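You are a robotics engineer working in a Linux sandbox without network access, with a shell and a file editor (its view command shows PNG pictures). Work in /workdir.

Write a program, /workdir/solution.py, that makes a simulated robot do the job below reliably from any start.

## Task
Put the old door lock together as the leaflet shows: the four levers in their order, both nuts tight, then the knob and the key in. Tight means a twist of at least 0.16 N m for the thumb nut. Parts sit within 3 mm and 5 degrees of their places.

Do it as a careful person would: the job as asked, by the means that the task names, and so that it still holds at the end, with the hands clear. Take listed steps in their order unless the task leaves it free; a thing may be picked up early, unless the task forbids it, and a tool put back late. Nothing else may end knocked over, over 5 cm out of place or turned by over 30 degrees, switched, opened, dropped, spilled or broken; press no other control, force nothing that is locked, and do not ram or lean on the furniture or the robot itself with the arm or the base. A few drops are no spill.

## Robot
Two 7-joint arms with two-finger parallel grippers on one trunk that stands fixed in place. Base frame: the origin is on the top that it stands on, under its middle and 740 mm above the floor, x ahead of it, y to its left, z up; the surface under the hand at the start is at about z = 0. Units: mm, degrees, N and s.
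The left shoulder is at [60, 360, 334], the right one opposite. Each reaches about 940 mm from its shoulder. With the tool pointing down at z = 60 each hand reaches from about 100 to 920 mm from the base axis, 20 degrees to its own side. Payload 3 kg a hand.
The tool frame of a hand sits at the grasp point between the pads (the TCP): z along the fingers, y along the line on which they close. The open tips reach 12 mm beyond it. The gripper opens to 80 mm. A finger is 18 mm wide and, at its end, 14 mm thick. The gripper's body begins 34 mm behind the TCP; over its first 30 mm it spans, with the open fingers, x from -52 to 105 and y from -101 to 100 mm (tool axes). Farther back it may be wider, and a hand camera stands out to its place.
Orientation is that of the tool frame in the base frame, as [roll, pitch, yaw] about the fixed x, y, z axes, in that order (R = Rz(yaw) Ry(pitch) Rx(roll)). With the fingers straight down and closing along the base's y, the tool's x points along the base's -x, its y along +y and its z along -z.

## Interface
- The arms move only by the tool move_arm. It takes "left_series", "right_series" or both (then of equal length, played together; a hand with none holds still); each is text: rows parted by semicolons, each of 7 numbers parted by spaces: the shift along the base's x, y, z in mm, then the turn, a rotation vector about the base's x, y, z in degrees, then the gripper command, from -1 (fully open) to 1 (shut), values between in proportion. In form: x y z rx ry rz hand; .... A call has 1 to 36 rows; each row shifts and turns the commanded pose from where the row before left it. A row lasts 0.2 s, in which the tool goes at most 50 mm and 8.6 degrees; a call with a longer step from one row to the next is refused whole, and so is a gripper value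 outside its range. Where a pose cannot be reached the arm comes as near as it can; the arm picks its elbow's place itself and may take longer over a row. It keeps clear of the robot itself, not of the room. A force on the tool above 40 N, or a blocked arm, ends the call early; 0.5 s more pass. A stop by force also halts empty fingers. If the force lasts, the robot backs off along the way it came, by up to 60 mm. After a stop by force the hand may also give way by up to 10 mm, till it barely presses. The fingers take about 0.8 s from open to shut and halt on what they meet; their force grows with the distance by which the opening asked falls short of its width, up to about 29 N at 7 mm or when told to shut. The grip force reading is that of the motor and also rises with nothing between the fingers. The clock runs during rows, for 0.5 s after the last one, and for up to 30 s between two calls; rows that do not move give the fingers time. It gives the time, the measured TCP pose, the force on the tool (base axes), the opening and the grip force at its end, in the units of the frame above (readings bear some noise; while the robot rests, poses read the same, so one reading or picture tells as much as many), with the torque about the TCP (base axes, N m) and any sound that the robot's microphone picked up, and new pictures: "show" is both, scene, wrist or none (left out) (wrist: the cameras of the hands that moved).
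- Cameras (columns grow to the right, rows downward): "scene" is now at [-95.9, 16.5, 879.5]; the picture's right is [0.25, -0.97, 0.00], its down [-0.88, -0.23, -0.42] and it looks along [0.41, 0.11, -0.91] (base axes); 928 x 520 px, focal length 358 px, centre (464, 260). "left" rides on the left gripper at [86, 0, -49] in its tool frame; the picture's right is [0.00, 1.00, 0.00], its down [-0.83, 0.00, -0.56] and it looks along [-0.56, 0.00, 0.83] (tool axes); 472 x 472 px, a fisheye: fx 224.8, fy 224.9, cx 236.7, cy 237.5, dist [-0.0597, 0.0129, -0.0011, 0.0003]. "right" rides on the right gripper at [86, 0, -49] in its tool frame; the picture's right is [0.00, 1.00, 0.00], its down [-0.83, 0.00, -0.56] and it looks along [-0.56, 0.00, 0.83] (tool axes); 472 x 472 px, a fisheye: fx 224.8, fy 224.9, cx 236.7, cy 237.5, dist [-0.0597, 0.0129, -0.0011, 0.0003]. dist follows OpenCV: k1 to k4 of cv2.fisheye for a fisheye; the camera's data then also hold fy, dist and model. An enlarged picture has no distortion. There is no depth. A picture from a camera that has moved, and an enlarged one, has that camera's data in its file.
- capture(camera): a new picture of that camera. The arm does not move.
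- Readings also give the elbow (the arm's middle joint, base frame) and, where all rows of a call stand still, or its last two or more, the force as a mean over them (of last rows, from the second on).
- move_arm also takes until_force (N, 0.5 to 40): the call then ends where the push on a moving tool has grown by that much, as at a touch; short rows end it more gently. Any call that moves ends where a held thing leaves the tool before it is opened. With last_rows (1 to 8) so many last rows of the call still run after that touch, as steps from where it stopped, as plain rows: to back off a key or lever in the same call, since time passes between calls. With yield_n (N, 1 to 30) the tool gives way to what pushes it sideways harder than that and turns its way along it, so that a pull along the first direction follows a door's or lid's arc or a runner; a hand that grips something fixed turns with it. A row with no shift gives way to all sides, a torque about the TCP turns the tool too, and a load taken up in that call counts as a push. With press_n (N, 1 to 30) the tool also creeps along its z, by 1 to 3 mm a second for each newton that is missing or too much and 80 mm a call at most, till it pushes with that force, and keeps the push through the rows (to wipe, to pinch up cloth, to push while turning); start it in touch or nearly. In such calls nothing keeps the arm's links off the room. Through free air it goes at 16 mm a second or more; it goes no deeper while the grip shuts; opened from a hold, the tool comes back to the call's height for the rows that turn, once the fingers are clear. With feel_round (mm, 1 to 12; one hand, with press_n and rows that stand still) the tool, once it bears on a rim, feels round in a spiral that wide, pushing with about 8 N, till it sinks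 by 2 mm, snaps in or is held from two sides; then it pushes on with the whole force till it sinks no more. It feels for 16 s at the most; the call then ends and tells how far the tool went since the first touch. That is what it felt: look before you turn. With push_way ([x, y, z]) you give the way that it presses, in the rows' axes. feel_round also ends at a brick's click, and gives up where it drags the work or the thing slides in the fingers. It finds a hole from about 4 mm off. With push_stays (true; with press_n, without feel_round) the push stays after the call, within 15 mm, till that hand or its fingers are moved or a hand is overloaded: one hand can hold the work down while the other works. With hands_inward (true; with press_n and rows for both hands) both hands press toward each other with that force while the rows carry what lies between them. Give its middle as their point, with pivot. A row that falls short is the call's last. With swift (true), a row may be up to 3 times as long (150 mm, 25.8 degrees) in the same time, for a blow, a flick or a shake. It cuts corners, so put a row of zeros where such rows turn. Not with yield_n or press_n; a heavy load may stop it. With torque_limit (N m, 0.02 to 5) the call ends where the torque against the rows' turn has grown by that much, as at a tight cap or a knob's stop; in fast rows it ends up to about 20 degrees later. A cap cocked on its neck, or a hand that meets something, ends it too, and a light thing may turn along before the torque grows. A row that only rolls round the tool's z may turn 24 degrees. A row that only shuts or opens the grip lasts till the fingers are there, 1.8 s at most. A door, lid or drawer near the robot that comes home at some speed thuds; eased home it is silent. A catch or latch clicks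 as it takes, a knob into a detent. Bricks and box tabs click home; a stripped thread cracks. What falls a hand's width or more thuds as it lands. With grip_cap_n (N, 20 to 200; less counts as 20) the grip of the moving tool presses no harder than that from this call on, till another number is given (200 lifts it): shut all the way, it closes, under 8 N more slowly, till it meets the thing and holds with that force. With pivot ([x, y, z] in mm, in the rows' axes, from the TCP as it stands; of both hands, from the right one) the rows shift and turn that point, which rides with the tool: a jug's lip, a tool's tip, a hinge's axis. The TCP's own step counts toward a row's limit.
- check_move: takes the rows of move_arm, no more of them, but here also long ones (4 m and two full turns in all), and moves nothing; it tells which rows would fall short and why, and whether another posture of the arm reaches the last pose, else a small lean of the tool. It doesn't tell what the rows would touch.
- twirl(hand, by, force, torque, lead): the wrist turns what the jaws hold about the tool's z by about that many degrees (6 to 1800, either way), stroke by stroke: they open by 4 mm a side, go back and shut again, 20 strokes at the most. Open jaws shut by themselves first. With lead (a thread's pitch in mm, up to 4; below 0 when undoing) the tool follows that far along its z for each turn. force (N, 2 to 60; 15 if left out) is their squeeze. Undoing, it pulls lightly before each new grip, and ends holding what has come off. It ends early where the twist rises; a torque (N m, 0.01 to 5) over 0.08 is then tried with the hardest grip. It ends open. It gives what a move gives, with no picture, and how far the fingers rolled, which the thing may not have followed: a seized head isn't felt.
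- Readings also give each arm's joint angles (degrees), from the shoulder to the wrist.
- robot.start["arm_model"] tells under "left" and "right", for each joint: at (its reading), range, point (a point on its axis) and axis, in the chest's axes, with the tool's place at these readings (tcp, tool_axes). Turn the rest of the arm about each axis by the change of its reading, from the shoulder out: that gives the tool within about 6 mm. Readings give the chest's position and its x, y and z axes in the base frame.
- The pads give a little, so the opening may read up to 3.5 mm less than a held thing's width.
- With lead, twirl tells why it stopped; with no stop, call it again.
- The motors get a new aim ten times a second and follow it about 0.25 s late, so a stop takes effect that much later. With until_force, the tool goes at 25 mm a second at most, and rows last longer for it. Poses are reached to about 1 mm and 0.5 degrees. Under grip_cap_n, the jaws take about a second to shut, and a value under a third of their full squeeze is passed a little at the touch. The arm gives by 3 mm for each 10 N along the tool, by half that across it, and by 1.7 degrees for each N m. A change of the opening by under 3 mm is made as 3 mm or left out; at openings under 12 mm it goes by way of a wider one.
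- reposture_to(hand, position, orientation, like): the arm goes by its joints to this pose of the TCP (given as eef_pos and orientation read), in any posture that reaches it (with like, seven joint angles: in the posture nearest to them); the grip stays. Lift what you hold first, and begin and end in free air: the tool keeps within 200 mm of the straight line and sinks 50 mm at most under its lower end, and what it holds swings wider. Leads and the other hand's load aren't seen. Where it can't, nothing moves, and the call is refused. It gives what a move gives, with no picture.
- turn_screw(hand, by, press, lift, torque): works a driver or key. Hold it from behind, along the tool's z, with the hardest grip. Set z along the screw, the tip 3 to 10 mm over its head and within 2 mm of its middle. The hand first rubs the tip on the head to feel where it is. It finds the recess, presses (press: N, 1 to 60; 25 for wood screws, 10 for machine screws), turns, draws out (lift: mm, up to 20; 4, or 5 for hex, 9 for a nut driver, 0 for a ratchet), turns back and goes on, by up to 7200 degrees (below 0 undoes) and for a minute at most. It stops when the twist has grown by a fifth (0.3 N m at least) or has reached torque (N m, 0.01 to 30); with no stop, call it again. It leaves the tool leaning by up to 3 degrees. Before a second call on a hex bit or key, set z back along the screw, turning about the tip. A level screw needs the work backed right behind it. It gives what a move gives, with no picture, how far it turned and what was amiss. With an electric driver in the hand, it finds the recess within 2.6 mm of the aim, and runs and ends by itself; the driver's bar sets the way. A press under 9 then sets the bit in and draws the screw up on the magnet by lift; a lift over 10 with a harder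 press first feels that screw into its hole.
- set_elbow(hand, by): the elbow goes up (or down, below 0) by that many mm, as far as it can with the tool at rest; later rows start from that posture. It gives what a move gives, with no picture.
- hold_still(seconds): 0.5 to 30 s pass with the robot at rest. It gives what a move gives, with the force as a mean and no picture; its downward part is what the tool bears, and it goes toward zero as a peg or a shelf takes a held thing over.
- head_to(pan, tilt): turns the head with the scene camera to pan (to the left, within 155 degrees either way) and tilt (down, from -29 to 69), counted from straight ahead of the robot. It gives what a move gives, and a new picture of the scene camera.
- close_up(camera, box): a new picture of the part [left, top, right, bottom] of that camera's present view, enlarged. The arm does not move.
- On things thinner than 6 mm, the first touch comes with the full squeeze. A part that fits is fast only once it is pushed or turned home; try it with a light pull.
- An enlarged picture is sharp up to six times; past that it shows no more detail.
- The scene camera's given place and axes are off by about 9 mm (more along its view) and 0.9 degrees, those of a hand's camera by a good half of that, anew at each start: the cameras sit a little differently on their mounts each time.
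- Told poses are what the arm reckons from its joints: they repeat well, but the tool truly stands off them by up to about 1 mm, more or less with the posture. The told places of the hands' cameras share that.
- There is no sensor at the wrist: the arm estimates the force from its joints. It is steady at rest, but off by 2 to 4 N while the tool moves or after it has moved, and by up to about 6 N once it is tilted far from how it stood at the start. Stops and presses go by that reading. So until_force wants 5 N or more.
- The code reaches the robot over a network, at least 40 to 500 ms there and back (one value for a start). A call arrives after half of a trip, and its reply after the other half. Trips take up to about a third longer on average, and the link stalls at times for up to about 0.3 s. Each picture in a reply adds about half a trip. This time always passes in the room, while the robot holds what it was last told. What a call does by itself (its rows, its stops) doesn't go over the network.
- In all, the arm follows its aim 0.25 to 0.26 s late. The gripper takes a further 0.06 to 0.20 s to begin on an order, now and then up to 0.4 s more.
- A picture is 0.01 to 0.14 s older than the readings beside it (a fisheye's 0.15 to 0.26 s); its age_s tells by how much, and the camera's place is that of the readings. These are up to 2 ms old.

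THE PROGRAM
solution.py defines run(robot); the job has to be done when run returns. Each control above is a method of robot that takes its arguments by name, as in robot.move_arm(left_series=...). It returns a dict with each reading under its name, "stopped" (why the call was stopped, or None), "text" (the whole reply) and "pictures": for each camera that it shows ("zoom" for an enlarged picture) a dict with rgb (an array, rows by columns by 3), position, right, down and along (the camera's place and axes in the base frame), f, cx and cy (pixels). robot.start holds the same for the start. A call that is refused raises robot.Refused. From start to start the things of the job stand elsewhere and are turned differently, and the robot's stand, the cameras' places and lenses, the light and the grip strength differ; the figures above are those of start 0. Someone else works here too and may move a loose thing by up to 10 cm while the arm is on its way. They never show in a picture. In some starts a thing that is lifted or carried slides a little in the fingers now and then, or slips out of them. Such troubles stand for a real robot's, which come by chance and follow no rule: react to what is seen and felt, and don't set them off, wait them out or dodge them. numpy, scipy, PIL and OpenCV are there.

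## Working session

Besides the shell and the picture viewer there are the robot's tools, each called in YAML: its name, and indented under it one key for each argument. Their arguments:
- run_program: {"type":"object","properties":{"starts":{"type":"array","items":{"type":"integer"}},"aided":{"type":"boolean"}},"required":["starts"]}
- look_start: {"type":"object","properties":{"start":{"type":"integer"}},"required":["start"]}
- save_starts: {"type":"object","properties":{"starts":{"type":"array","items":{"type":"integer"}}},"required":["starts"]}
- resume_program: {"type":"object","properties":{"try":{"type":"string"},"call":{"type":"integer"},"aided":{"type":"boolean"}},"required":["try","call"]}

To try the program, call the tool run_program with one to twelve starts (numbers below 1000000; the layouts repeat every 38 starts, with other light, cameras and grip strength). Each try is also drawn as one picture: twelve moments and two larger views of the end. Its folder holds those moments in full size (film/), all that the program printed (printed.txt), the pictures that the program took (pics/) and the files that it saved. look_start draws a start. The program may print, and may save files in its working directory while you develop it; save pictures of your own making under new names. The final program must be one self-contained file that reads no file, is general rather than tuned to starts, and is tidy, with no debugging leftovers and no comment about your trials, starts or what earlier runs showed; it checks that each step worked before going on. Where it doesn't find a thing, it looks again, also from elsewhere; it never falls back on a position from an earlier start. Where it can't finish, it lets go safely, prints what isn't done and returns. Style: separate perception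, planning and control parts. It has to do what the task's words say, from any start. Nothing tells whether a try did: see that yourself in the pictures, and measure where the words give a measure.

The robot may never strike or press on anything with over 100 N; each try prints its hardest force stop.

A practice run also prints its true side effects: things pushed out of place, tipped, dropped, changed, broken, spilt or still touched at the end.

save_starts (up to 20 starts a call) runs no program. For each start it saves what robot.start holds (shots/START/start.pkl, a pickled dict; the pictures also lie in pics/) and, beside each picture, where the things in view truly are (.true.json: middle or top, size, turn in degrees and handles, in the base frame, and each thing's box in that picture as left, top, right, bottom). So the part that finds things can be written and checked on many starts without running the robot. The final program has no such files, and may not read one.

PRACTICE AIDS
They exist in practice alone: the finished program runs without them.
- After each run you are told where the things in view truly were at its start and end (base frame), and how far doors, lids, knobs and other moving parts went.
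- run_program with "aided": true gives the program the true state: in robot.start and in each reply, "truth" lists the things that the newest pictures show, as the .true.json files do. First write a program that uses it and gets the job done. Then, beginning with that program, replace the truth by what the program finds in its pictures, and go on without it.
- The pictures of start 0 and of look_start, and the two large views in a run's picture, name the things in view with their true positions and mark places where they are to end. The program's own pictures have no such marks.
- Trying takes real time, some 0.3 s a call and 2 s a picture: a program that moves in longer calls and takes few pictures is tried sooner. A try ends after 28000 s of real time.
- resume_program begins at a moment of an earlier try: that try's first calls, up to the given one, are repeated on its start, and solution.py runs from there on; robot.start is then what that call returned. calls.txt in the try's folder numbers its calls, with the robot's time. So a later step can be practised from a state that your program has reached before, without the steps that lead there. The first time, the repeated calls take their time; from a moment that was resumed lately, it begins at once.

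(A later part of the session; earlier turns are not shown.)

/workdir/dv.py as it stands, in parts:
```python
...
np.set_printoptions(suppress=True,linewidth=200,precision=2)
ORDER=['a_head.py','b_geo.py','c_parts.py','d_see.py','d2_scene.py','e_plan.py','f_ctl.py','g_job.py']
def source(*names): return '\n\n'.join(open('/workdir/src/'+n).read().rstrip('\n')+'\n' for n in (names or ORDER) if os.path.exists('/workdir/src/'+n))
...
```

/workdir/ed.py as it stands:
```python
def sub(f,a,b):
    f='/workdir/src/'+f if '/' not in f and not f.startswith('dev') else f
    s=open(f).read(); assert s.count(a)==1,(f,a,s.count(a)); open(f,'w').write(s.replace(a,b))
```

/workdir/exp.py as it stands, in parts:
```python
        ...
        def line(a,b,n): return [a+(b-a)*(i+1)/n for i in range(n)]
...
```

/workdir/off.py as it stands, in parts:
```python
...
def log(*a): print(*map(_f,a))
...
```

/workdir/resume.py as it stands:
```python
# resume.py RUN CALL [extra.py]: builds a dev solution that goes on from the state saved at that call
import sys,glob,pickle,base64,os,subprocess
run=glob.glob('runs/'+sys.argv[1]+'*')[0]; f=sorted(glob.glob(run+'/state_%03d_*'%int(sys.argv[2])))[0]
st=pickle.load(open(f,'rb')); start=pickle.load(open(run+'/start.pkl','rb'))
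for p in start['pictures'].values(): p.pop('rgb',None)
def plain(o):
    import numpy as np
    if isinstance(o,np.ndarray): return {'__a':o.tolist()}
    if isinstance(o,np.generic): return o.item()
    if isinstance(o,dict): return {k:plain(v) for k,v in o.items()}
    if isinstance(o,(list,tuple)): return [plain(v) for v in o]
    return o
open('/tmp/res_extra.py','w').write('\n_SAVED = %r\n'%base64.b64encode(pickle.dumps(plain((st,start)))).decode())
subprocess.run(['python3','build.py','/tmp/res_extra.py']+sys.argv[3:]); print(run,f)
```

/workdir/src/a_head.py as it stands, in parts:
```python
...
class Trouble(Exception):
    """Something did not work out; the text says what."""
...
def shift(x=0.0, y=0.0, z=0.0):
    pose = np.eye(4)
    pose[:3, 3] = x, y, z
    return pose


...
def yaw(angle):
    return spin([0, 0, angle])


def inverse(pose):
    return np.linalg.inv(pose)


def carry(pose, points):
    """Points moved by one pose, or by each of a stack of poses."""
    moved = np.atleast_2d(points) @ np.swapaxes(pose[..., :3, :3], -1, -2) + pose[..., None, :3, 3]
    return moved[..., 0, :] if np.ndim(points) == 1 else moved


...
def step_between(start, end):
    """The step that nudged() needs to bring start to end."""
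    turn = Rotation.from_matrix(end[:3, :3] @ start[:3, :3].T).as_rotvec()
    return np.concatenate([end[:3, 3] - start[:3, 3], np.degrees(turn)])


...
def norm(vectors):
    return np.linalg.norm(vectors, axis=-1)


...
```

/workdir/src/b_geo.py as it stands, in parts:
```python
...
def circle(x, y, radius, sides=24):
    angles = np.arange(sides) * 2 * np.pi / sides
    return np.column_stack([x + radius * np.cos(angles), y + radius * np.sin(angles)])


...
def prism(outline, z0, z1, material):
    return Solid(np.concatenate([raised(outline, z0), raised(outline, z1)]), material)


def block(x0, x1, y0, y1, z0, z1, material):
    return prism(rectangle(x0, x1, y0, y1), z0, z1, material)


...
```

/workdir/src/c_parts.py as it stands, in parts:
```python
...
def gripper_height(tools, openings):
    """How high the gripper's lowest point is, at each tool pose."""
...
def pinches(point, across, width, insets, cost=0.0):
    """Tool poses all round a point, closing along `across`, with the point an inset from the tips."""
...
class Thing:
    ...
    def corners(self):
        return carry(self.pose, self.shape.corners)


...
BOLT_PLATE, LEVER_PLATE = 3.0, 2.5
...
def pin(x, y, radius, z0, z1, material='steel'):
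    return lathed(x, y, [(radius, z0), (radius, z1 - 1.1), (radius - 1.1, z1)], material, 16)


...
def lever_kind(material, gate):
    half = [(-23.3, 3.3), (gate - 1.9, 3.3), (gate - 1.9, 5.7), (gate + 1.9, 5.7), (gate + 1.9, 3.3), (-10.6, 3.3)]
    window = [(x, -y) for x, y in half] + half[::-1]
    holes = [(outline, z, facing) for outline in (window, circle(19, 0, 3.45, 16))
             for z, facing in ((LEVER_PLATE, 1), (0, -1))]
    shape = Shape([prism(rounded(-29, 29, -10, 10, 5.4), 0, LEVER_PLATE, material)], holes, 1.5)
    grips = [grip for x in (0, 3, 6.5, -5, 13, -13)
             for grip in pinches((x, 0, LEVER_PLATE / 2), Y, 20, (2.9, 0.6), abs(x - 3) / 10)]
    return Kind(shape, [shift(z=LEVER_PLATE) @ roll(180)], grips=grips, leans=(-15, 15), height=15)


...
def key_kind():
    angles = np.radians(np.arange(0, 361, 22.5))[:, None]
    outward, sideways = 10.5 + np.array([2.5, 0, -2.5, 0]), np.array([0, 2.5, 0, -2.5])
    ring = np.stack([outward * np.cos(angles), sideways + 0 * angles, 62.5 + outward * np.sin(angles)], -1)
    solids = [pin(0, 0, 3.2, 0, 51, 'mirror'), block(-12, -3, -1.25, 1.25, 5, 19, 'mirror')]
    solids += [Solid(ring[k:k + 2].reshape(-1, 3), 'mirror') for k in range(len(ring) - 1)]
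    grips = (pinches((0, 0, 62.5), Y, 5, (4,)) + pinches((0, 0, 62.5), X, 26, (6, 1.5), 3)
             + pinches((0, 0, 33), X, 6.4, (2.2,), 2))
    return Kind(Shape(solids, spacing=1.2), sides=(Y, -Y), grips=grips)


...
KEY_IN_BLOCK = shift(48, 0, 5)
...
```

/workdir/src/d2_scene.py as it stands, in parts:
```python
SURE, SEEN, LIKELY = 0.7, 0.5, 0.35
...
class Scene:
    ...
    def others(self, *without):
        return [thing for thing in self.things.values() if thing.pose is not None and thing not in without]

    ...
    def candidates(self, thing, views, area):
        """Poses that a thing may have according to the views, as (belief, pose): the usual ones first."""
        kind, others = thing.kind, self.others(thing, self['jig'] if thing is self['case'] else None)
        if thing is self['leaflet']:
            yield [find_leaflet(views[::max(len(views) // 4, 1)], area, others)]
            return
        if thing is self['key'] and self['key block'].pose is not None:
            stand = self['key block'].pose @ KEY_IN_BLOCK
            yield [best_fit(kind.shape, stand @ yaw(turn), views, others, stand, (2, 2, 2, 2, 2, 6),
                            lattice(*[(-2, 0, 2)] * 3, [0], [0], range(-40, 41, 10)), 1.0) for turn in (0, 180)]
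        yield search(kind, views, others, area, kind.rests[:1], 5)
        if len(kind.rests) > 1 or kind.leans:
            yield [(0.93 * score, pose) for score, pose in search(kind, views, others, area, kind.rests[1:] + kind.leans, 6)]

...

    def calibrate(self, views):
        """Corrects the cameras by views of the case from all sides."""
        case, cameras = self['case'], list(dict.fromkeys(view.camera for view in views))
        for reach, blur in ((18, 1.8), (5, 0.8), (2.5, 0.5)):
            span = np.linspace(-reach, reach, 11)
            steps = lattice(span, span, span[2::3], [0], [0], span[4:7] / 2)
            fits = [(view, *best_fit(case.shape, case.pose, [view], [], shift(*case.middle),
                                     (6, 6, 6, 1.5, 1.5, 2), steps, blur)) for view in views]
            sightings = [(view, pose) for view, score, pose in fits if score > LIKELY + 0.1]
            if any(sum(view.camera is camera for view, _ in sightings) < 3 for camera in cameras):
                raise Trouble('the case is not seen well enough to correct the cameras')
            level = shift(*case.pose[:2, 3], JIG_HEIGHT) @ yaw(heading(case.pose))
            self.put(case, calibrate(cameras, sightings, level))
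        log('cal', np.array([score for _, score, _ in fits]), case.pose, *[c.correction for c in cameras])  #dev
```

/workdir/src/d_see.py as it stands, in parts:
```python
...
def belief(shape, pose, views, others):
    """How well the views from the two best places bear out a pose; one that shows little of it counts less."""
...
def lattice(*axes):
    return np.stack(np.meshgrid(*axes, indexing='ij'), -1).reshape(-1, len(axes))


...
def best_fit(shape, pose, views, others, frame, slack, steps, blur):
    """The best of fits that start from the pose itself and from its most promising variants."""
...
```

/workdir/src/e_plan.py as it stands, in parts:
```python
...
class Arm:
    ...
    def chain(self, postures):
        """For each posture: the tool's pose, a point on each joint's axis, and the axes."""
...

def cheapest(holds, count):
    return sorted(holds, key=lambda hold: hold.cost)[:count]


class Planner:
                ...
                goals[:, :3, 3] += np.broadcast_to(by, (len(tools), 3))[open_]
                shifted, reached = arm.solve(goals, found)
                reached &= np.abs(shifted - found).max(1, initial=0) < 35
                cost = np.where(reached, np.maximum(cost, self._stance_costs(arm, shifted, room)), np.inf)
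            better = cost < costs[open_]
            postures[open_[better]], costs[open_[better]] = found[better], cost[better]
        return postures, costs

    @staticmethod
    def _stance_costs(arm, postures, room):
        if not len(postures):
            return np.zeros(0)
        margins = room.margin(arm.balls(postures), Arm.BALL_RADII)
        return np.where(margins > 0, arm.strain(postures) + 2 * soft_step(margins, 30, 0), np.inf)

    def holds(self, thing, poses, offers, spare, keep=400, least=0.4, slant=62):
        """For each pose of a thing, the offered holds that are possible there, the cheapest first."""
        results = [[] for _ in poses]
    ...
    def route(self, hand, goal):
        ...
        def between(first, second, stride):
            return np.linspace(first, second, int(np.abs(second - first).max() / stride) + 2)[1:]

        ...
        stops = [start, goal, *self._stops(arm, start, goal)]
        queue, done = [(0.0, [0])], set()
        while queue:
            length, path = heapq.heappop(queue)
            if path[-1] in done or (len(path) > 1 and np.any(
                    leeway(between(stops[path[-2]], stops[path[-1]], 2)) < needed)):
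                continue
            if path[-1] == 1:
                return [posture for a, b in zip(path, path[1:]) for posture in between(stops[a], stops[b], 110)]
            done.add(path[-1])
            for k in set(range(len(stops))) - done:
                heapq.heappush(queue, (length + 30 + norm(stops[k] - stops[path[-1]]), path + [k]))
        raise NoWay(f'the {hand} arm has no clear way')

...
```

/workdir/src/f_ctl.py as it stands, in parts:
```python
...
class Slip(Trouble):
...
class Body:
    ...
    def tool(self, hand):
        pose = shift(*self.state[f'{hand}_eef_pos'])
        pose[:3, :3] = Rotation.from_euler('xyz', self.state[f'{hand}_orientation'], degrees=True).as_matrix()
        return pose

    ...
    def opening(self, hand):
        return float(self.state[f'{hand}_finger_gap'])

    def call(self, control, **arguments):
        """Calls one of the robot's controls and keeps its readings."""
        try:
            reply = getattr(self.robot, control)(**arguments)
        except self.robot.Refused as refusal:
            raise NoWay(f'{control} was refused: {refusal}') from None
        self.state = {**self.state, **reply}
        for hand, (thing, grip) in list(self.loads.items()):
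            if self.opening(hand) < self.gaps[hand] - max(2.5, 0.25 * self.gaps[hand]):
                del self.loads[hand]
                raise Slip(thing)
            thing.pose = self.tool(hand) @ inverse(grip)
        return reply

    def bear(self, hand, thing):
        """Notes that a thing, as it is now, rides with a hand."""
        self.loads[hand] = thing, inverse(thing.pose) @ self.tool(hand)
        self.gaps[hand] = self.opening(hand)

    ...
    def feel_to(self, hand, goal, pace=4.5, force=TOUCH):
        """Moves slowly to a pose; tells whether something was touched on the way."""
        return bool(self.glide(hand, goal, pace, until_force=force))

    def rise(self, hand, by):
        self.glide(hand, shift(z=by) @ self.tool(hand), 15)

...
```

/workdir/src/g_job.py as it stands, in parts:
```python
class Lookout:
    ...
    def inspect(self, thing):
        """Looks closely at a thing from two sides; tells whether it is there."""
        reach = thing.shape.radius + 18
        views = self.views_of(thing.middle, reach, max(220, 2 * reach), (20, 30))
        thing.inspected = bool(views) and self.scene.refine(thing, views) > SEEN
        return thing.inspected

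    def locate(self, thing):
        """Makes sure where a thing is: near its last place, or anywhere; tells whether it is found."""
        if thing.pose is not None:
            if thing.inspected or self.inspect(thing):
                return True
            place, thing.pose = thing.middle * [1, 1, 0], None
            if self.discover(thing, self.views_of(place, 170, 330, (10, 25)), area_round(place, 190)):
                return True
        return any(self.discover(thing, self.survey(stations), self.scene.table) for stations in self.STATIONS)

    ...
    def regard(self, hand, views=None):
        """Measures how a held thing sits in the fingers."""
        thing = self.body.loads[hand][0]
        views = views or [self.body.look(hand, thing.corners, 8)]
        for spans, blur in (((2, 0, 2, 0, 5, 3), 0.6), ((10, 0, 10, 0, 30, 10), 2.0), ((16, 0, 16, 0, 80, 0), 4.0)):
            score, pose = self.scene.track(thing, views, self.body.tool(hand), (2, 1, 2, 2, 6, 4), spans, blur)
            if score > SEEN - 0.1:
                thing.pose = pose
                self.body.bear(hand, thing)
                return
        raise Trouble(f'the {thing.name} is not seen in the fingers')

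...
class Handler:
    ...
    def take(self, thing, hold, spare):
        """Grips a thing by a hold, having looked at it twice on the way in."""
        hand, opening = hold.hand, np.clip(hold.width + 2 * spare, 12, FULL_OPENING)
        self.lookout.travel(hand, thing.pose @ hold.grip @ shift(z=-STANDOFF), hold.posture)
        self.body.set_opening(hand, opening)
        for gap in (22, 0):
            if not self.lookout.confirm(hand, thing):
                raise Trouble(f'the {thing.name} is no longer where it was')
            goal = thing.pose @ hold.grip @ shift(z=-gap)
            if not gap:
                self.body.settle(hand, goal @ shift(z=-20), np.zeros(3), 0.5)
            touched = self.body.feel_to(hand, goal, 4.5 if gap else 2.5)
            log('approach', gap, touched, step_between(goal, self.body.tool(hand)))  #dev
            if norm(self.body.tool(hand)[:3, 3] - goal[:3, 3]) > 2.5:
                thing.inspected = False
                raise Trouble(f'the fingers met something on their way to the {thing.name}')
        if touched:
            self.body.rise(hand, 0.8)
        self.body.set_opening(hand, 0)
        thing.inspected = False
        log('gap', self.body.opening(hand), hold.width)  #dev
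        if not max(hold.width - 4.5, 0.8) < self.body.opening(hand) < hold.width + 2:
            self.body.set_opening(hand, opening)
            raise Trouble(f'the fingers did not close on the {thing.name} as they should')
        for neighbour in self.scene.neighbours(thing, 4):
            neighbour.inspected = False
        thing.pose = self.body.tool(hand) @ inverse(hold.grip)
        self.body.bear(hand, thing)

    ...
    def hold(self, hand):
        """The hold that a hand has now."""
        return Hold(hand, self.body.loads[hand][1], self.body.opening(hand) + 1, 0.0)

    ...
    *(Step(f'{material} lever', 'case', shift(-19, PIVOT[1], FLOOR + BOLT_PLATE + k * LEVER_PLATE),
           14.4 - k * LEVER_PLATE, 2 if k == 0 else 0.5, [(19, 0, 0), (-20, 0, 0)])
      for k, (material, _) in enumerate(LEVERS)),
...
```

View /tmp/a.png

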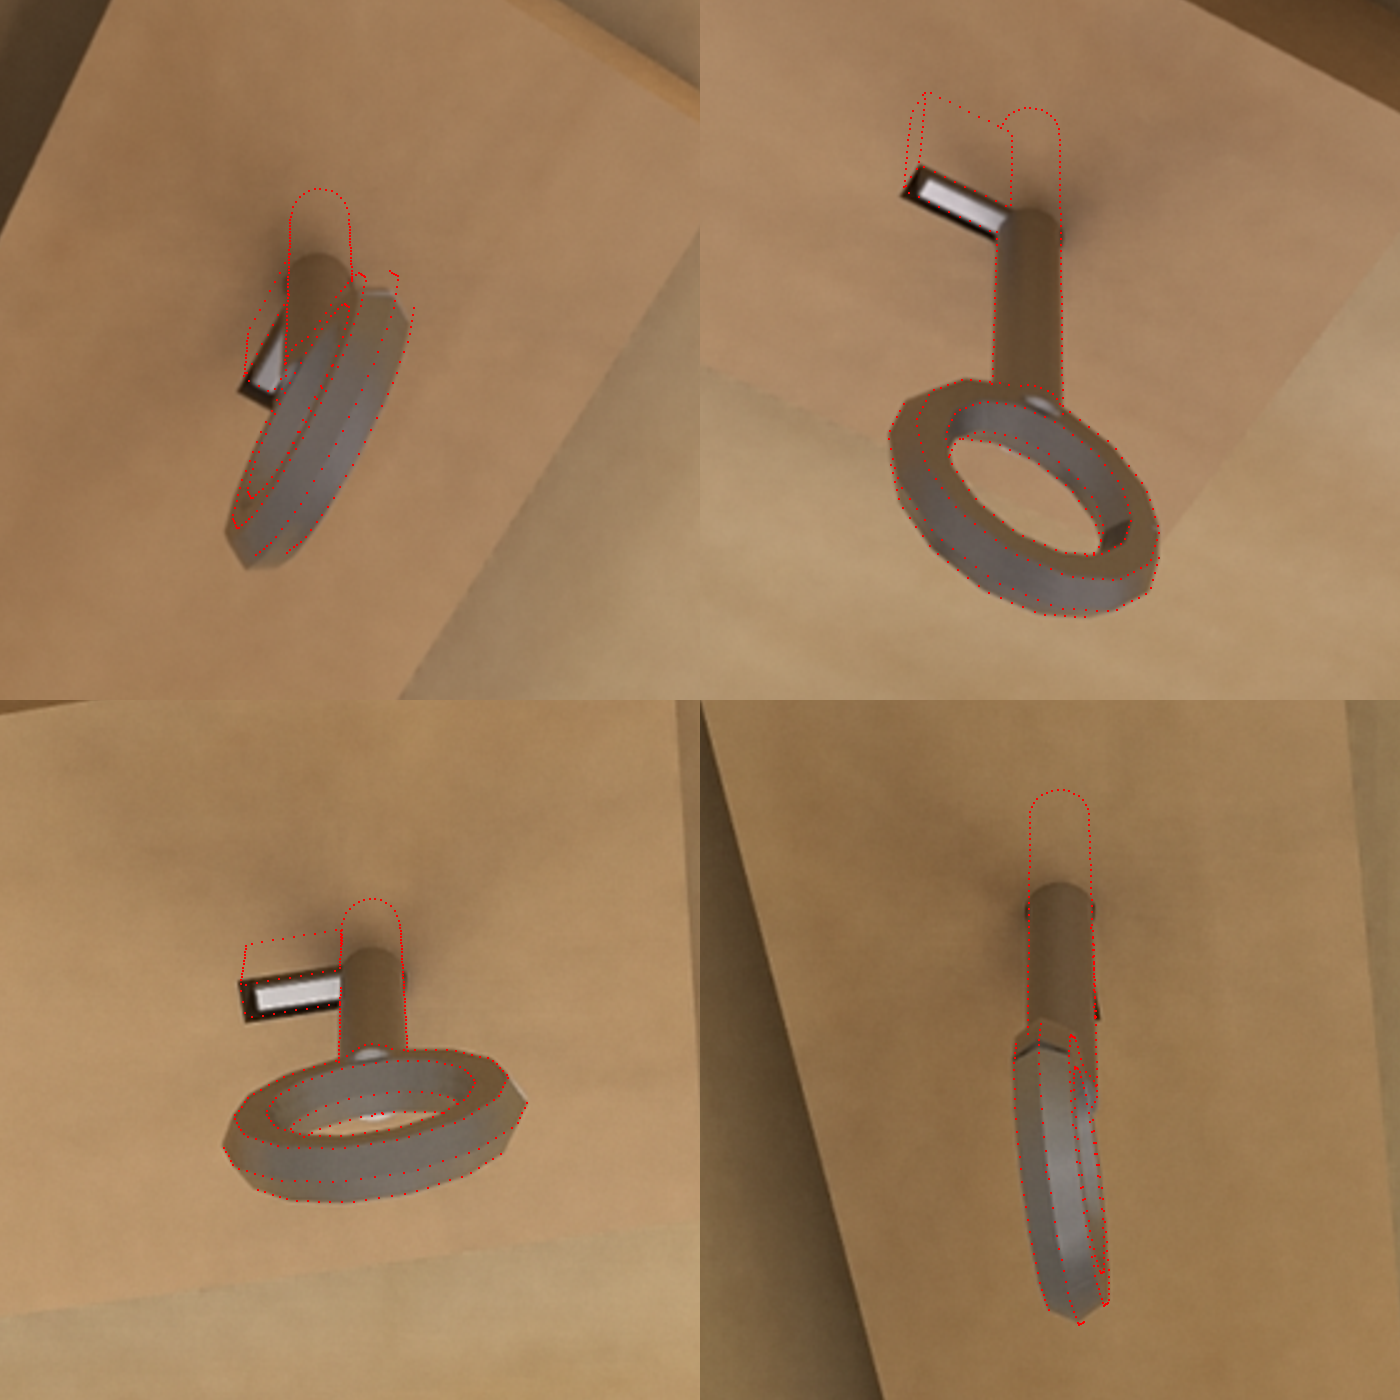

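```bash
cd /workdir; python3 - <<'E'
from ed import sub
sub('c_parts.py',"""    angles = np.radians(np.arange(0, 361, 22.5))[:, None]
    outward, sideways = 10.5 + np.array([2.5, 0, -2.5, 0]), np.array([0, 2.5, 0, -2.5])
    ring = np.stack([outward * np.cos(angles), sideways + 0 * angles, 62.5 + outward * np.sin(angles)], -1)
    solids = [pin(0, 0, 3.2, 0, 51, 'mirror'), block(-12, -3, -1.25, 1.25, 5, 19, 'mirror')]
""","""    angles = np.linspace(0, 2 * np.pi, 15)[:, None]
    outward, sideways = circle(10.45, 0, 2.72, 6).T
    ring = np.stack([outward * np.cos(angles), sideways + 0 * angles, 62.5 + outward * np.sin(angles)], -1)
    solids = [prism(circle(0, 0, 3.2, 16), 0, 51, 'mirror'), block(-12.5, -3, -1.3, 1.3, 5, 19.5, 'mirror')]
""")
sub('c_parts.py',"""    grips = (pinches((0, 0, 62.5), Y, 5, (4,))""","""    grips = (pinches((0, 0, 62.5), Y, 4.7, (8, 4))""")
sub('c_parts.py',"""    grips = [grip for x in (0, 3, 6.5, -5, 13, -13)
             for grip in pinches((x, 0, LEVER_PLATE / 2), Y, 20, (2.9, 0.6), abs(x - 3) / 10)]
""","""    grips = [grip for x in (0, 3, 6.5, -5, 13, -13) for insets, cost in (((4, 2.9), 0), ((0.6,), 5))
             for grip in pinches((x, 0, LEVER_PLATE / 2), Y, 20, insets, cost + abs(x - 3) / 10)]
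""")
sub('g_job.py',"2 if k == 0 else 0.5,","max(5.8 - k * LEVER_PLATE, 3),")
sub('d2_scene.py',"""            stand = self['key block'].pose @ KEY_IN_BLOCK
            yield [best_fit(kind.shape, stand @ yaw(turn), views, others, stand, (2, 2, 2, 2, 2, 6),
                            lattice(*[(-2, 0, 2)] * 3, [0], [0], range(-40, 41, 10)), 1.0) for turn in (0, 180)]
""","""            steps = lattice(*[(-2, 0, 2)] * 3, [0], [0], (-10, 0, 10))
            yield [best_fit(kind.shape, stand, views, others, stand, (2, 2, 2, 2, 2, 6), steps, 1.0)
                   for stand in self['key block'].pose @ np.array([yaw(0), yaw(180)]) @ KEY_IN_BLOCK]
""")
sub('g_job.py',"""            if score > SEEN - 0.1:
                thing.pose = pose
                self.body.bear(hand, thing)
""","""            if score > SEEN - 0.1:
                thing.pose = self.scene.right_way_round(thing, pose, views)
                self.body.bear(hand, thing)
""")
sub('d2_scene.py',"""    def calibrate(self, views):""","""    def right_way_round(self, thing, pose, views):
        \"\"\"Tells the key's bit from its back, which look the same while it stands in its block.\"\"\"
        poses = [pose, pose @ yaw(180)] if thing is self['key'] else [pose]
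        return max(poses, key=lambda pose: belief(thing.shape, pose, views, self.others(thing)))

    def calibrate(self, views):""")
sub('f_ctl.py',"""        for hand, (thing, grip) in list(self.loads.items()):
            if self.opening(hand) < self.gaps[hand] - max(2.5, 0.25 * self.gaps[hand]):
                del self.loads[hand]
                raise Slip(thing)
            thing.pose = self.tool(hand) @ inverse(grip)
""","""        for hand, (thing, grip) in list(self.loads.items()):
            thing.pose = self.tool(hand) @ inverse(grip)
            if self.opening(hand) < self.gaps[hand] - max(2.5, 0.25 * self.gaps[hand]):
                del self.loads[hand]
                raise Slip(thing)
""")
sub('g_job.py',"""            if thing.inspected or self.inspect(thing):
                return True
""","""            if thing.inspected or (thing.corners[:, 2].min() < 45 and self.inspect(thing)):
                return True
""")
sub('e_plan.py',"""                return [posture for a, b in zip(path, path[1:]) for posture in between(stops[a], stops[b], 110)]
""","""                return [posture for a, b in zip(path, path[1:]) for posture in self._swings(arm, stops[a], stops[b])]
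""")
sub('e_plan.py',"""    @staticmethod
    def _stops(""","""    def _swings(self, arm, start, end):
        \"\"\"Parts a move of the joints into swings in which the tool keeps near a straight line.\"\"\"
        way = arm.chain(np.linspace(start, end, 9))[0][:, :3, 3]
        if (np.abs(end - start).max() < 120 and norm(way - np.linspace(way[0], way[-1], 9)).max() < 120
                and way[:, 2].min() > way[[0, -1], 2].min() - 30):
            return [end]
        return self._swings(arm, start, (start + end) / 2) + self._swings(arm, (start + end) / 2, end)

    @staticmethod
    def _stops(""")
sub('g_job.py',"""            touched = self.body.feel_to(hand, goal, 4.5 if gap else 2.5)
            log('approach', gap, touched, step_between(goal, self.body.tool(hand)))  #dev
            if norm(self.body.tool(hand)[:3, 3] - goal[:3, 3]) > 2.5:
                thing.inspected = False
                raise Trouble(f'the fingers met something on their way to the {thing.name}')
        if touched:
            self.body.rise(hand, 0.8)
""","""            touched = self.body.feel_to(hand, goal, 4.5 if gap else 2.5)
            log('approach', gap, touched, step_between(goal, self.body.tool(hand)))  #dev
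            if norm(self.body.tool(hand)[:3, 3] - goal[:3, 3]) > 2.5:
                thing.inspected = False
                raise Trouble(f'the fingers met something on their way to the {thing.name}')
        if not touched and is_shallow(thing, hold):
            self.body.feel_to(hand, shift(z=-2.5) @ goal, 0.8, 5)
            log('deeper', step_between(goal, self.body.tool(hand)))  #dev
""")
sub('e_plan.py',"""def cheapest(""","""def is_shallow(thing, hold):
    \"\"\"Whether only the very tips of the fingers would hold the thing.\"\"\"
    points = carry(inverse(hold.grip), thing.shape.cloud)
    return gripper_height(thing.pose @ hold.grip, hold.width) > carry(thing.pose @ hold.grip, points[
        np.abs(points[:, 0]) < 9])[:, 2].max() - 2.6


def cheapest(""")
E
python3 resume.py 017 130
```

```text
2117 lines
runs/017_start19 runs/017_start19/state_130_dead_bolt.pkl
```

resume_program:
  try: "runs/017_start19"
  call: 130
  aided: true

```text
start 19: the program ran to its end; ended at 743 s after 268 calls; force stops 0; side effects: none; picture: runs/018_start19/film.png
truly, at the start (base frame, mm): dead bolt middle [499.0, 318.0, 8.0], turned -164.0 degrees; brass lock lever middle [316.0, 447.0, 16.0], turned -17.0 degrees; steel lock lever middle [286.0, 352.0, 16.0], turned -17.0 degrees; copper lock lever middle [331.0, 495.0, 16.0], turned -17.0 degrees; black lock lever middle [301.0, 399.0, 16.0], turned -17.0 degrees; latch bolt middle [172.0, 2.0, 6.0], turned 137.0 degrees; brass follower middle [255.0, 15.0, 11.0], turned 19.0 degrees; lock cover middle [136.0, -113.0, 9.0], turned -73.0 degrees; white door knob middle [440.0, -149.0, 33.0], turned -43.0 degrees; iron door key middle [418.0, -289.0, 43.0], turned -82.0 degrees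; thumb nut middle [303.0, -164.0, 8.0], turned 20.0 degrees; thumb nut middle [275.0, -253.0, 8.0], turned 50.0 degrees; leaflet middle [620.0, -22.0, 133.0], turned -100.0 degrees; lock case middle [350.0, 50.0, 30.0], turned -90.0 degrees; knob block middle [411.0, -241.0, 13.0], turned -82.0 degrees; lock parts board middle [296.0, 375.0, 8.0], turned -107.0 degrees
truly, at the end (base frame, mm): dead bolt middle [327.0, 88.0, 24.0], turned -90.0 degrees; brass lock lever middle [326.0, 68.0, 20.0], turned -89.0 degrees; steel lock lever middle [326.0, 68.0, 23.0], turned -89.0 degrees; copper lock lever middle [327.0, 68.0, 25.0], turned -89.0 degrees; black lock lever middle [301.0, 399.0, 16.0], turned -17.0 degrees; latch bolt middle [172.0, 2.0, 6.0], turned 137.0 degrees; brass follower middle [451.0, 239.0, 11.0], turned -180.0 degrees; lock cover middle [136.0, -113.0, 9.0], turned -73.0 degrees; white door knob middle [440.0, -149.0, 33.0], turned -43.0 degrees; iron door key middle [418.0, -289.0, 43.0], turned -82.0 degrees; thumb nut middle [303.0, -164.0, 8.0], turned 20.0 degrees; thumb nut middle [275.0, -253.0, 8.0], turned 50.0 degrees
Stopped, because the copper lever does not come to its place (there is no way to grip the copper lever). Not done: copper lever, black lever, follower, latch, cover, first nut, second nut, knob, key.
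```

```bash
cd /workdir; cat runs/018_start19/log.txt | cut -c1-200 | head -100
```

```text
[130 v0 179s] ===== dead bolt
[130 v0 179s] sits? dead bolt [171.39 229.44 -14.91  -0.35  -0.68 -73.83]
[130 v0 180s] plan dead bolt seat left <2.0 0.0 16.5 | 180.0 0.0 180.0> 0.93 2.80 [   4.65   24.07    0.92  146.35    1.59    9.19 -159.74] [ 45.67  16.92  -0.04 156.88  -0.1    6.19 -44.09]
[136 v1 188s] track dead bolt 0.96 [ 0.34 -0.04 -0.58  0.53  0.19  0.21]
[137 v1 190s] approach 22 False [ 0.1  -0.12  0.14 -0.16  0.05  0.25]
[138 v2 191s] track dead bolt 0.94 [ 0.22  0.13 -0.04 -0.03  0.13  0.03]
[140 v2 192s] approach 0 False [ 0.   -0.31 -0.13 -0.16  0.02 -0.27]
[141 v2 193s] gap 4.50 5
[143 v3 196s] track dead bolt 0.80 [-0.69  0.   -0.29  0.28  0.09  0.37]
[143 v3 196s] then seat <1.3 0.1 16.8 | 179.7 -0.0 179.6> <327.7 88.5 16.0 | 0.0 0.0 -89.8>
[146 v5 202s] track case 0.67 [ 0.57 -0.35 -0.23 -0.01 -0.19 -0.07]
[146 v5 202s] track dead bolt 0.67 [ 0.08  0.79  0.65 -0.07 -0.94  0.26]
[149 v7 206s] track case 0.65 [-0.02 -0.01  0.31  0.03  0.17 -0.02]
[149 v7 206s] track dead bolt 0.85 [ 0.25 -0.63 -0.45  0.14  0.78 -0.31]
[149 v7 206s] aim [ -0.59   0.42 -26.17  -0.14  -0.39  -0.23] grip <1.5 -0.2 16.6 | 179.9 0.1 179.7>
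[155 v7 211s] settled [ -0.39   0.42 -20.87  -0.14  -0.39  -0.23]
[155 v7 211s] ===== hover dead bolt
[156 v7 214s] press 6 False [0.49 0.08 0.27 0.14 0.39 0.13] [-0.3, 0.2, -1.1]
[160 v9 218s] track case 0.75 [ 0.52 -0.2  -0.33  0.08 -0.02 -0.06]
[160 v9 218s] track dead bolt 0.91 [ 0.57  0.4   0.33 -0.2   0.22 -0.02]
[160 v9 218s] sits? dead bolt [ 0.57  0.4   0.33 -0.2   0.22 -0.02]
[160 v9 218s] ===== brass lever
[160 v9 218s] sits? brass lever [-12.71 378.33  -3.29   0.04   0.6   72.62]
[160 v9 219s] plan brass lever seat left <5.1 0.0 9.0 | 180.0 -15.0 180.0> 4.39 6.51 [-22.16  11.72   1.45 165.43 -32.22  18.    -6.12] [ 55.05  19.31  -5.5  146.23 -17.59  27.21 -23.73]
[164 v10 224s] track brass lever 0.96 [-0.31 -0.23  0.59 -0.1   0.04  0.13]
[165 v10 225s] approach 22 False [ 0.19 -0.12 -0.15  0.09 -0.33  0.2 ]
[166 v11 226s] track brass lever 0.94 [-0.36  0.01 -0.04  0.33 -0.19 -0.02]
[168 v11 228s] approach 0 False [ 0.04  0.24 -0.01 -0.    0.31 -0.21]
[169 v11 229s] gap 19.20 20
[171 v12 232s] track brass lever 0.91 [-0.03  0.07 -0.06  0.04 -0.43  0.18]
[171 v12 232s] then seat <5.2 -0.0 9.0 | -179.8 -15.4 179.8> <328.8 69.1 24.5 | 0.1 0.1 -90.0>
[174 v14 239s] track case 0.82 [ 0.17  0.39  0.62 -0.02 -0.12  0.02]
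[174 v14 239s] track brass lever 0.91 [ 0.1   0.26  0.01  0.15  0.07 -0.02]
[177 v16 245s] track case 0.74 [-0.08 -0.05 -0.09 -0.01 -0.11  0.01]
[177 v16 245s] track brass lever 0.92 [ 0.05 -0.01  0.18 -0.02 -0.05 -0.01]
[177 v16 245s] aim [ -0.08  -1.35 -22.83  -0.14   0.14   0.09] grip <5.4 -0.2 8.8 | -179.8 -15.3 179.8>
[179 v16 249s] settled [ -0.08   0.25 -17.23  -0.14   0.14   0.09]
[179 v16 249s] ===== hover brass lever
[180 v16 251s] stopped move_arm stopped in row 4 (left hand): the force on the tool changed by as much as was asked; the commanded pose now lies on the row's line, as far along as the tool got
[180 v16 251s] press 6 True [-0.12 -0.55 14.03  0.14 -0.14 -0.09] [0.0, 0.2, 1.1]
[183 v18 254s] track case 0.75 [-0.04 -0.19 -0.24 -0.01  0.05 -0.01]
[183 v18 254s] track brass lever 0.91 [-0.01 -0.02 -0.29  0.02 -0.18  0.01]
[183 v18 254s] aim [  0.12  -0.61 -21.86  -0.17   0.37   0.07] grip <5.4 -0.2 9.1 | -179.7 -15.2 179.8>
[187 v18 259s] settled [ -0.08   0.19 -17.36  -0.17   0.37   0.07]
[187 v18 259s] ===== hover brass lever
[188 v18 262s] press 6 False [-0.32 -0.09  5.16  0.17  0.11  0.46] [0.3, 0.3, 1.2]
[192 v20 266s] track case 0.81 [-0.23 -0.19 -0.01 -0.05  0.17  0.01]
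[192 v20 267s] track brass lever 0.93 [ 0.2  -0.09  0.92  0.34  0.22 -0.22]
[192 v20 267s] sits? brass lever [ 0.2  -0.09  0.92  0.34  0.22 -0.22]
[192 v20 267s] ===== steel lever
[192 v20 267s] sits? steel lever [-43.08 282.18  -7.44  -0.5    1.3   72.64]
[192 v20 267s] plan steel lever seat right <3.0 0.0 9.2 | 180.0 0.0 0.0> 2.65 3.53 [ 60.13  62.41  17.58  69.05 -19.31  52.55 -81.87] [ 57.83  26.72  -0.04 134.9   -0.06  18.32 -32.2 ]
[196 v20 274s] REFUSED reposture_to was refused: it found no way there; nothing moved {'hand': 'right', 'position': [289.33724898317485, 351.56824817602296, 208.25037815026138], 'orientation': [178.81
[195 v20 274s] TROUBLE reposture_to was refused: it found no way there; nothing moved
[195 v20 274s] sits? steel lever [-43.08 282.18  -7.44  -0.5    1.3   72.64]
[195 v20 274s] plan steel lever seat right <3.0 0.0 9.2 | 180.0 0.0 180.0> 2.64 5.22 [ 60.13  62.44  17.58  69.   -19.31  52.57  98.12] [  46.34   27.22    9.46  134.6   -13.51   18.92 -202.5 ]
[197 v20 277s] REFUSED reposture_to was refused: it found no way there; nothing moved {'hand': 'right', 'position': [289.33746155158775, 351.56893746387095, 88.25035660015894], 'orientation': [-178.81
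[196 v20 277s] TROUBLE reposture_to was refused: it found no way there; nothing moved
[196 v20 277s] sits? steel lever [-43.08 282.18  -7.44  -0.5    1.3   72.64]
[196 v20 278s] plan steel lever seat left <-0.6 0.0 12.1 | 180.0 -30.0 180.0> 5.02 8.53 [  2.65  11.67   1.25 164.46 -10.63  34.25  -3.27] [ 61.05  22.89  -7.75 138.25 -20.44  45.58 -18.86]
[201 v21 284s] track steel lever 1.01 [0.58 0.69 2.11 0.33 0.65 0.05]
[202 v21 285s] approach 22 False [-0.34 -0.64  0.27  0.15  0.06 -0.  ]
[203 v22 286s] track steel lever 0.97 [-0.43 -0.06  0.03  0.21 -0.36 -0.01]
[205 v22 287s] approach 0 False [-0.08 -0.57  0.38 -0.06  0.42  0.01]
[206 v22 289s] gap 19.00 20
[208 v23 291s] track steel lever 0.83 [ 0.05 -0.08 -0.47  0.2  -0.19  0.07]
[208 v23 291s] then seat <-0.7 0.1 12.6 | -179.7 -30.1 179.8> <328.6 69.0 24.8 | 0.1 0.0 -89.9>
[209 v23 294s] SLIP the steel lever slipped out of the fingers stopped (left hand): the held thing left the tool; the commanded pose is now the measured one
[209 v23 294s] TROUBLE the steel lever slipped out of the fingers
[216 v25 302s] candidate steel lever 0.76 <316.8 307.6 10.5 | -5.1 9.4 -32.8>
[222 v27 313s] refine steel lever 0.84 <317.3 307.3 11.6 | -3.7 10.1 -33.1> [0.84 0.84 0.78 0.78 0.75 0.68]
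[222 v27 313s] sits? steel lever [-11.13 238.23  -9.86   7.39   8.43  57.02]
[222 v27 314s] plan steel lever seat left <-5.6 0.0 12.1 | 180.0 -30.0 180.0> 5.41 8.83 [ 16.44  19.11  -0.98 151.89 -10.47  49.04  -8.6 ] [ 60.59  22.5   -7.72 139.02 -20.95  45.18 -18.78]
[226 v28 319s] track steel lever 0.99 [-0.12 -0.01  0.79  0.28  0.66  0.02]
[227 v28 321s] approach 22 False [-0.97  0.09 -0.27 -0.14 -0.22 -0.04]
[228 v29 321s] track steel lever 0.94 [-0.02  0.2   0.02  0.06 -0.45 -0.05]
[230 v29 323s] approach 0 False [ 0.67  0.01  0.43 -0.2   0.23  0.02]
[231 v29 324s] gap 19.20 20
[233 v30 327s] track steel lever 0.81 [ 0.68 -0.21 -0.51  0.7  -0.77  0.17]
[233 v30 327s] then seat <-6.4 0.0 12.5 | -178.9 -30.3 179.1> <328.6 69.0 24.8 | 0.1 0.0 -89.9>
[236 v32 332s] track case 0.70 [ 0.4   0.43  0.61 -0.04 -0.05  0.06]
[236 v32 332s] track steel lever 0.93 [ 0.17  0.55  0.16 -0.06  0.2   0.1 ]
[239 v34 338s] track case 0.61 [-0.38 -0.22 -0.34  0.14 -0.14 -0.11]
[239 v34 338s] track steel lever 0.91 [-0.37 -0.17 -0.04  0.26 -0.28 -0.13]
[239 v34 338s] aim [ -0.03  -1.68 -20.8   -0.08  -0.09   0.01] grip <-6.0 0.2 12.4 | -178.8 -30.1 179.1>
[245 v34 345s] settled [  0.67   0.52 -15.    -0.08  -0.09  -0.39]
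[245 v34 345s] ===== hover steel lever
[246 v34 348s] press 6 False [ 0.33  0.08  2.5   0.08  0.09 -0.01] [-0.5, -0.9, 1.2]
[250 v36 352s] track case 0.59 [-1.13  0.27  0.62 -0.06 -0.08  0.31]
[250 v36 352s] track steel lever 0.97 [ 0.33  0.02  0.84  0.8   0.56 -0.12]
[250 v36 352s] sits? steel lever [ 0.33  0.02  0.84  0.8   0.56 -0.12]
[250 v36 352s] ===== copper lever
[250 v36 352s] sits? copper lever [  3.3  425.52 -10.11  -0.19   0.85  72.2 ]
[250 v36 353s] plan copper lever seat left <5.1 0.0 9.0 | 180.0 -15.0 180.0> 1.55 3.66 [-25.23  13.91  -1.66 160.85 -31.66  19.36 -13.22] [ 55.13  18.59  -5.45 146.65 -17.86  27.42 -23.07]
[254 v37 358s] track copper lever 0.95 [-0.23  0.13  1.02 -0.01 -0.07  0.27]
[255 v37 359s] approach 22 False [ 0.27  0.52 -0.14 -0.28  0.04  0.09]
[256 v38 360s] track copper lever 0.89 [-0.19 -0.07  0.14  0.08 -0.14 -0.05]
[260 v38 362s] approach 0 False [ 0.28 -0.47  0.62 -0.29  0.06  0.12]
[261 v38 364s] gap 19.00 20
[262 v38 366s] SLIP the copper lever slipped out of the fingers stopped in row 5 (left hand): the held thing left the tool; the commanded pose is now the measured one
```

```bash
cd /workdir; cat runs/018_start19/log.txt | cut -c1-200 | tail -n +101 | head -90; grep -B1 -A14 -E '^#(209|262) ' runs/018_start19/replies.txt | cut -c1-250 | grep -v -E 'right_|chest'
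```

```text
[262 v38 366s] TROUBLE the copper lever slipped out of the fingers
[268 v40 373s] candidate copper lever 0.82 <330.5 494.7 14.9 | -0.1 0.1 -16.1>
[273 v42 382s] refine copper lever 0.91 <330.6 494.8 15.5 | -0.5 0.0 -16.0> [0.91 0.87 0.87 0.81 0.8  0.73]
[273 v42 382s] sits? copper lever [  3.17 425.42  -9.22  -0.62   0.7   73.63]
[273 v42 383s] plan copper lever seat left <5.1 0.0 9.0 | 180.0 -15.0 180.0> 1.51 3.62 [-25.31  13.64  -1.64 161.11 -29.97  19.09 -13.52] [ 55.13  18.59  -5.45 146.65 -17.86  27.42 -23.07]
[277 v43 389s] track copper lever 0.95 [-0.47  0.01  0.3   0.16  0.29 -0.07]
[278 v43 390s] approach 22 False [ 0.08 -0.68  0.69 -0.07  0.19 -0.03]
[279 v44 391s] track copper lever 0.88 [ 0.02  0.02  0.05  0.12 -0.16 -0.06]
[282 v44 393s] approach 0 False [-0.38 -0.13 -0.15 -0.15 -0.18  0.17]
[283 v44 394s] gap 19.20 20
[285 v45 397s] track copper lever 0.94 [ 0.06  0.01 -0.32  0.41  0.19 -0.03]
[285 v45 397s] then seat <5.0 0.0 9.3 | -179.6 -14.7 179.9> <327.5 69.4 27.8 | 0.3 0.1 -89.7>
[288 v47 404s] track case 0.81 [ 0.55 -0.02 -0.76 -0.11  0.19 -0.02]
[288 v47 404s] track copper lever 0.92 [ 0.39  0.03  0.14  0.04 -0.07  0.09]
[291 v49 411s] track case 0.75 [-0.18 -0.34  0.13  0.08 -0.09  0.07]
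[291 v49 411s] track copper lever 0.91 [-0.14 -0.15  0.38 -0.11  0.04 -0.05]
[291 v49 411s] aim [  0.08  -0.18 -18.64   0.13  -0.05   0.11] grip <4.9 -0.2 8.8 | -179.6 -14.8 179.9>
[293 v49 414s] settled [ -0.02   0.12 -11.74   0.13  -0.05   0.11]
[293 v49 414s] ===== hover copper lever
[294 v49 419s] stopped move_arm stopped in row 7 (left hand): the force on the tool changed by as much as was asked; the commanded pose now lies on the row's line, as far along as the tool got
[294 v49 419s] press 6 True [ 0.22 -0.12  4.94 -0.13  0.05 -0.11] [-0.5, -0.4, 2.8]
[295 v49 423s] press 11 False [ 0.12 -0.02  4.44 -0.12 -0.33  0.18] [-2.1, -1.0, 10.3]
[298 v51 429s] track case 0.73 [-0.15  0.12 -0.25  0.03  0.23 -0.02]
[298 v51 429s] track copper lever 0.93 [-0.02 -0.09 -0.4   0.06 -0.04 -0.01]
[298 v51 429s] aim [  0.47  -0.75 -14.18  -0.    -0.07  -0.27] grip <4.8 -0.2 9.2 | -179.6 -14.7 179.9>
[304 v51 435s] settled [  0.37  -0.95 -12.48  -0.    -0.07  -0.27]
[304 v51 435s] ===== hover copper lever
[305 v51 439s] stopped move_arm stopped in row 7 (left hand): the force on the tool changed by as much as was asked; the commanded pose now lies on the row's line, as far along as the tool got
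[305 v51 439s] press 6 True [ 0.53 -0.25  4.68  0.    0.07 -0.23] [0.2, -0.1, 2.2]
[306 v51 443s] press 11 False [ 0.53 -0.25  4.38 -0.1   0.17 -0.2 ] [-0.9, 1.3, 7.1]
[309 v53 449s] track case 0.73 [-0.13 -0.22 -0.04 -0.01 -0.07 -0.04]
[309 v53 449s] track copper lever 0.93 [-0.19 -0.1  -0.02  0.05  0.03  0.02]
[309 v53 449s] aim [  0.23  -0.85 -14.32  -0.37   0.03  -0.18] grip <4.7 -0.0 9.2 | -179.6 -14.7 179.9>
[315 v53 456s] settled [ -0.17  -0.35 -12.22  -0.37   0.03  -0.18]
[315 v53 456s] ===== hover copper lever
[316 v53 458s] stopped move_arm stopped in row 5 (left hand): the force on the tool changed by as much as was asked; the commanded pose now lies on the row's line, as far along as the tool got
[316 v53 458s] press 6 True [ 0.47 -0.65  8.92  0.37 -0.03  0.18] [-0.4, 0.2, 1.1]
[319 v55 462s] track case 0.73 [ 0.16  0.16  0.26  0.01 -0.29  0.03]
[319 v55 462s] track copper lever 0.92 [ 0.44  0.22  0.27 -0.15 -0.04  0.01]
[319 v55 462s] aim [  0.24  -0.64 -16.15   0.3   -0.23  -0.15] grip <4.9 -0.5 9.0 | -179.6 -14.8 179.9>
[321 v55 465s] settled [ -0.06  -0.24 -11.35   0.29  -0.13  -0.13]
[321 v55 465s] ===== hover copper lever
[322 v55 468s] stopped move_arm stopped in row 7 (left hand): the force on the tool changed by as much as was asked; the commanded pose now lies on the row's line, as far along as the tool got
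[322 v55 468s] press 6 True [ 0.26  0.44  4.85 -0.29  0.13  0.13] [-0.1, -0.2, 1.0]
[323 v55 472s] press 11 False [ 0.16 -0.26  4.45  0.21 -0.16 -0.45] [-0.3, 2.7, 6.6]
[326 v57 477s] track case 0.71 [-0.08 -0.42  0.3   0.07  0.21  0.05]
[326 v57 477s] track copper lever 0.89 [-0.38 -0.52  0.81 -0.08  0.09  0.21]
[326 v57 477s] aim [  0.5   -0.67 -14.17  -0.06   0.38  -0.18] grip <4.4 -0.1 8.1 | -179.6 -14.9 179.7>
[332 v57 483s] settled [  0.4    0.23 -11.97  -0.06   0.38  -0.18]
[332 v57 483s] ===== hover copper lever
[333 v57 488s] stopped move_arm stopped in row 7 (left hand): the force on the tool changed by as much as was asked; the commanded pose now lies on the row's line, as far along as the tool got
[333 v57 488s] press 6 True [ 0.7  -0.03  5.07 -0.04  0.2   0.24] [0.0, 0.2, 1.9]
[334 v57 492s] press 11 False [ 0.6  -0.23  4.67 -0.04  0.2   0.24] [1.4, 3.2, 9.3]
[337 v59 497s] track case 0.72 [-0.17  0.06 -0.4  -0.05  0.03 -0.18]
[337 v59 497s] track copper lever 0.93 [-0.15  0.41 -0.85  0.05 -0.13 -0.12]
[337 v59 497s] aim [  0.66  -0.93 -13.22  -0.05   0.45   0.23] grip <4.8 0.1 9.0 | -179.5 -14.8 179.8>
[341 v59 501s] settled [  0.16   0.07 -11.52  -0.05   0.45   0.23]
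[341 v59 501s] ===== hover copper lever
[342 v59 505s] stopped move_arm stopped in row 7 (left hand): the force on the tool changed by as much as was asked; the commanded pose now lies on the row's line, as far along as the tool got
[342 v59 505s] press 6 True [ 0.14  0.53  4.82  0.05  0.03 -0.2 ] [0.4, -0.9, 1.8]
[343 v59 509s] press 11 False [ 0.24  0.53  4.52  0.05  0.13 -0.27] [-0.5, 0.7, 6.7]
[346 v61 514s] track case 0.74 [ 0.35 -0.01 -0.   -0.    0.37 -0.08]
[346 v61 514s] track copper lever 0.93 [ 0.58  0.49  0.03 -0.14  0.08  0.04]
[346 v61 514s] aim [  0.45   0.68 -13.71   0.38   0.55  -0.44] grip <5.3 -0.5 8.9 | -179.6 -15.0 179.7>
[352 v61 519s] settled [ -0.65  -0.02 -11.71  -0.02  -0.03   0.  ]
[352 v61 519s] ===== hover copper lever
[353 v61 523s] stopped move_arm stopped in row 7 (left hand): the force on the tool changed by as much as was asked; the commanded pose now lies on the row's line, as far along as the tool got
[353 v61 523s] press 6 True [-0.25  0.32  4.61  0.02  0.03 -0.1 ] [0.8, -0.5, 2.3]
[354 v61 527s] press 11 False [-0.15  0.32  4.31  0.02  0.13 -0.08] [0.1, 1.1, 7.0]
[355 v61 530s] TROUBLE the copper lever does not go in
[358 v61 538s] stopped move_arm stopped in row 18 (left hand): the force on the tool changed by as much as was asked; the commanded pose now lies on the row's line, as far along as the tool got
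[359 v61 541s] stopped move_arm stopped in row 1 (left hand): the force on the tool changed by as much as was asked; the commanded pose now lies on the row's line, as far along as the tool got
[359 v61 541s] set down True <328.3 68.7 32.9 | -0.3 0.1 -89.5>
[366 v63 553s] refine copper lever 0.60 <325.7 68.6 27.0 | -1.1 1.7 -88.3> [0.6  0.45 0.44 0.37 0.37 0.29]
[366 v63 553s] sits? copper lever [-2.14 -0.23  2.75  1.62  0.84  1.59]
[366 v63 554s] in the way follower
[366 v63 555s] plan follower table right <0.0 0.0 23.5 | 180.0 0.0 150.0> 1.81 1.81 [ 62.23  21.68   0.33 149.31   0.64   9.06  73.35] [ 78.09  31.01   0.   128.83   0.    20.17 -71.92]
[372 v64 564s] track follower 0.92 [-0.38  0.15 -0.16  0.13  0.07  0.55]
[373 v64 565s] approach 22 False [-0.67  0.69  0.75 -0.16 -0.09 -0.1 ]
[374 v65 566s] track follower 0.96 [-0.01  0.07  0.38 -0.01 -0.05  0.44]
[381 v65 569s] approach 0 False [-0.44 -0.16 -0.73  0.27 -0.01  0.06]
[382 v65 570s] gap 16.00 18.10
[384 v66 573s] track follower 0.66 [ 1.32  0.7   0.72  0.67 -0.3  -3.68]
[384 v66 573s] then table <-1.3 -0.2 22.8 | -179.3 -0.2 153.7> <450.0 240.0 0.0 | 0.0 0.0 180.0>
[387 v67 581s] place 0 240
[388 v68 582s] track follower 0.40 [ 0.37  0.3  -1.59 -0.35 -0.89 -5.21]
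[388 v68 582s] track follower 0.86 [-0.96  2.6  -2.59  0.58 -0.49 -5.  ]
[390 v68 586s] stopped move_arm stopped in row 8 (right hand): the force on the tool changed by as much as was asked; the commanded pose now lies on the row's line, as far along as the tool got
[390 v68 586s] set down True <449.3 239.9 1.0 | -0.1 0.1 -180.0>
[392 v68 588s] sits? copper lever [-2.14 -0.23  2.75  1.62  0.84  1.59]
```

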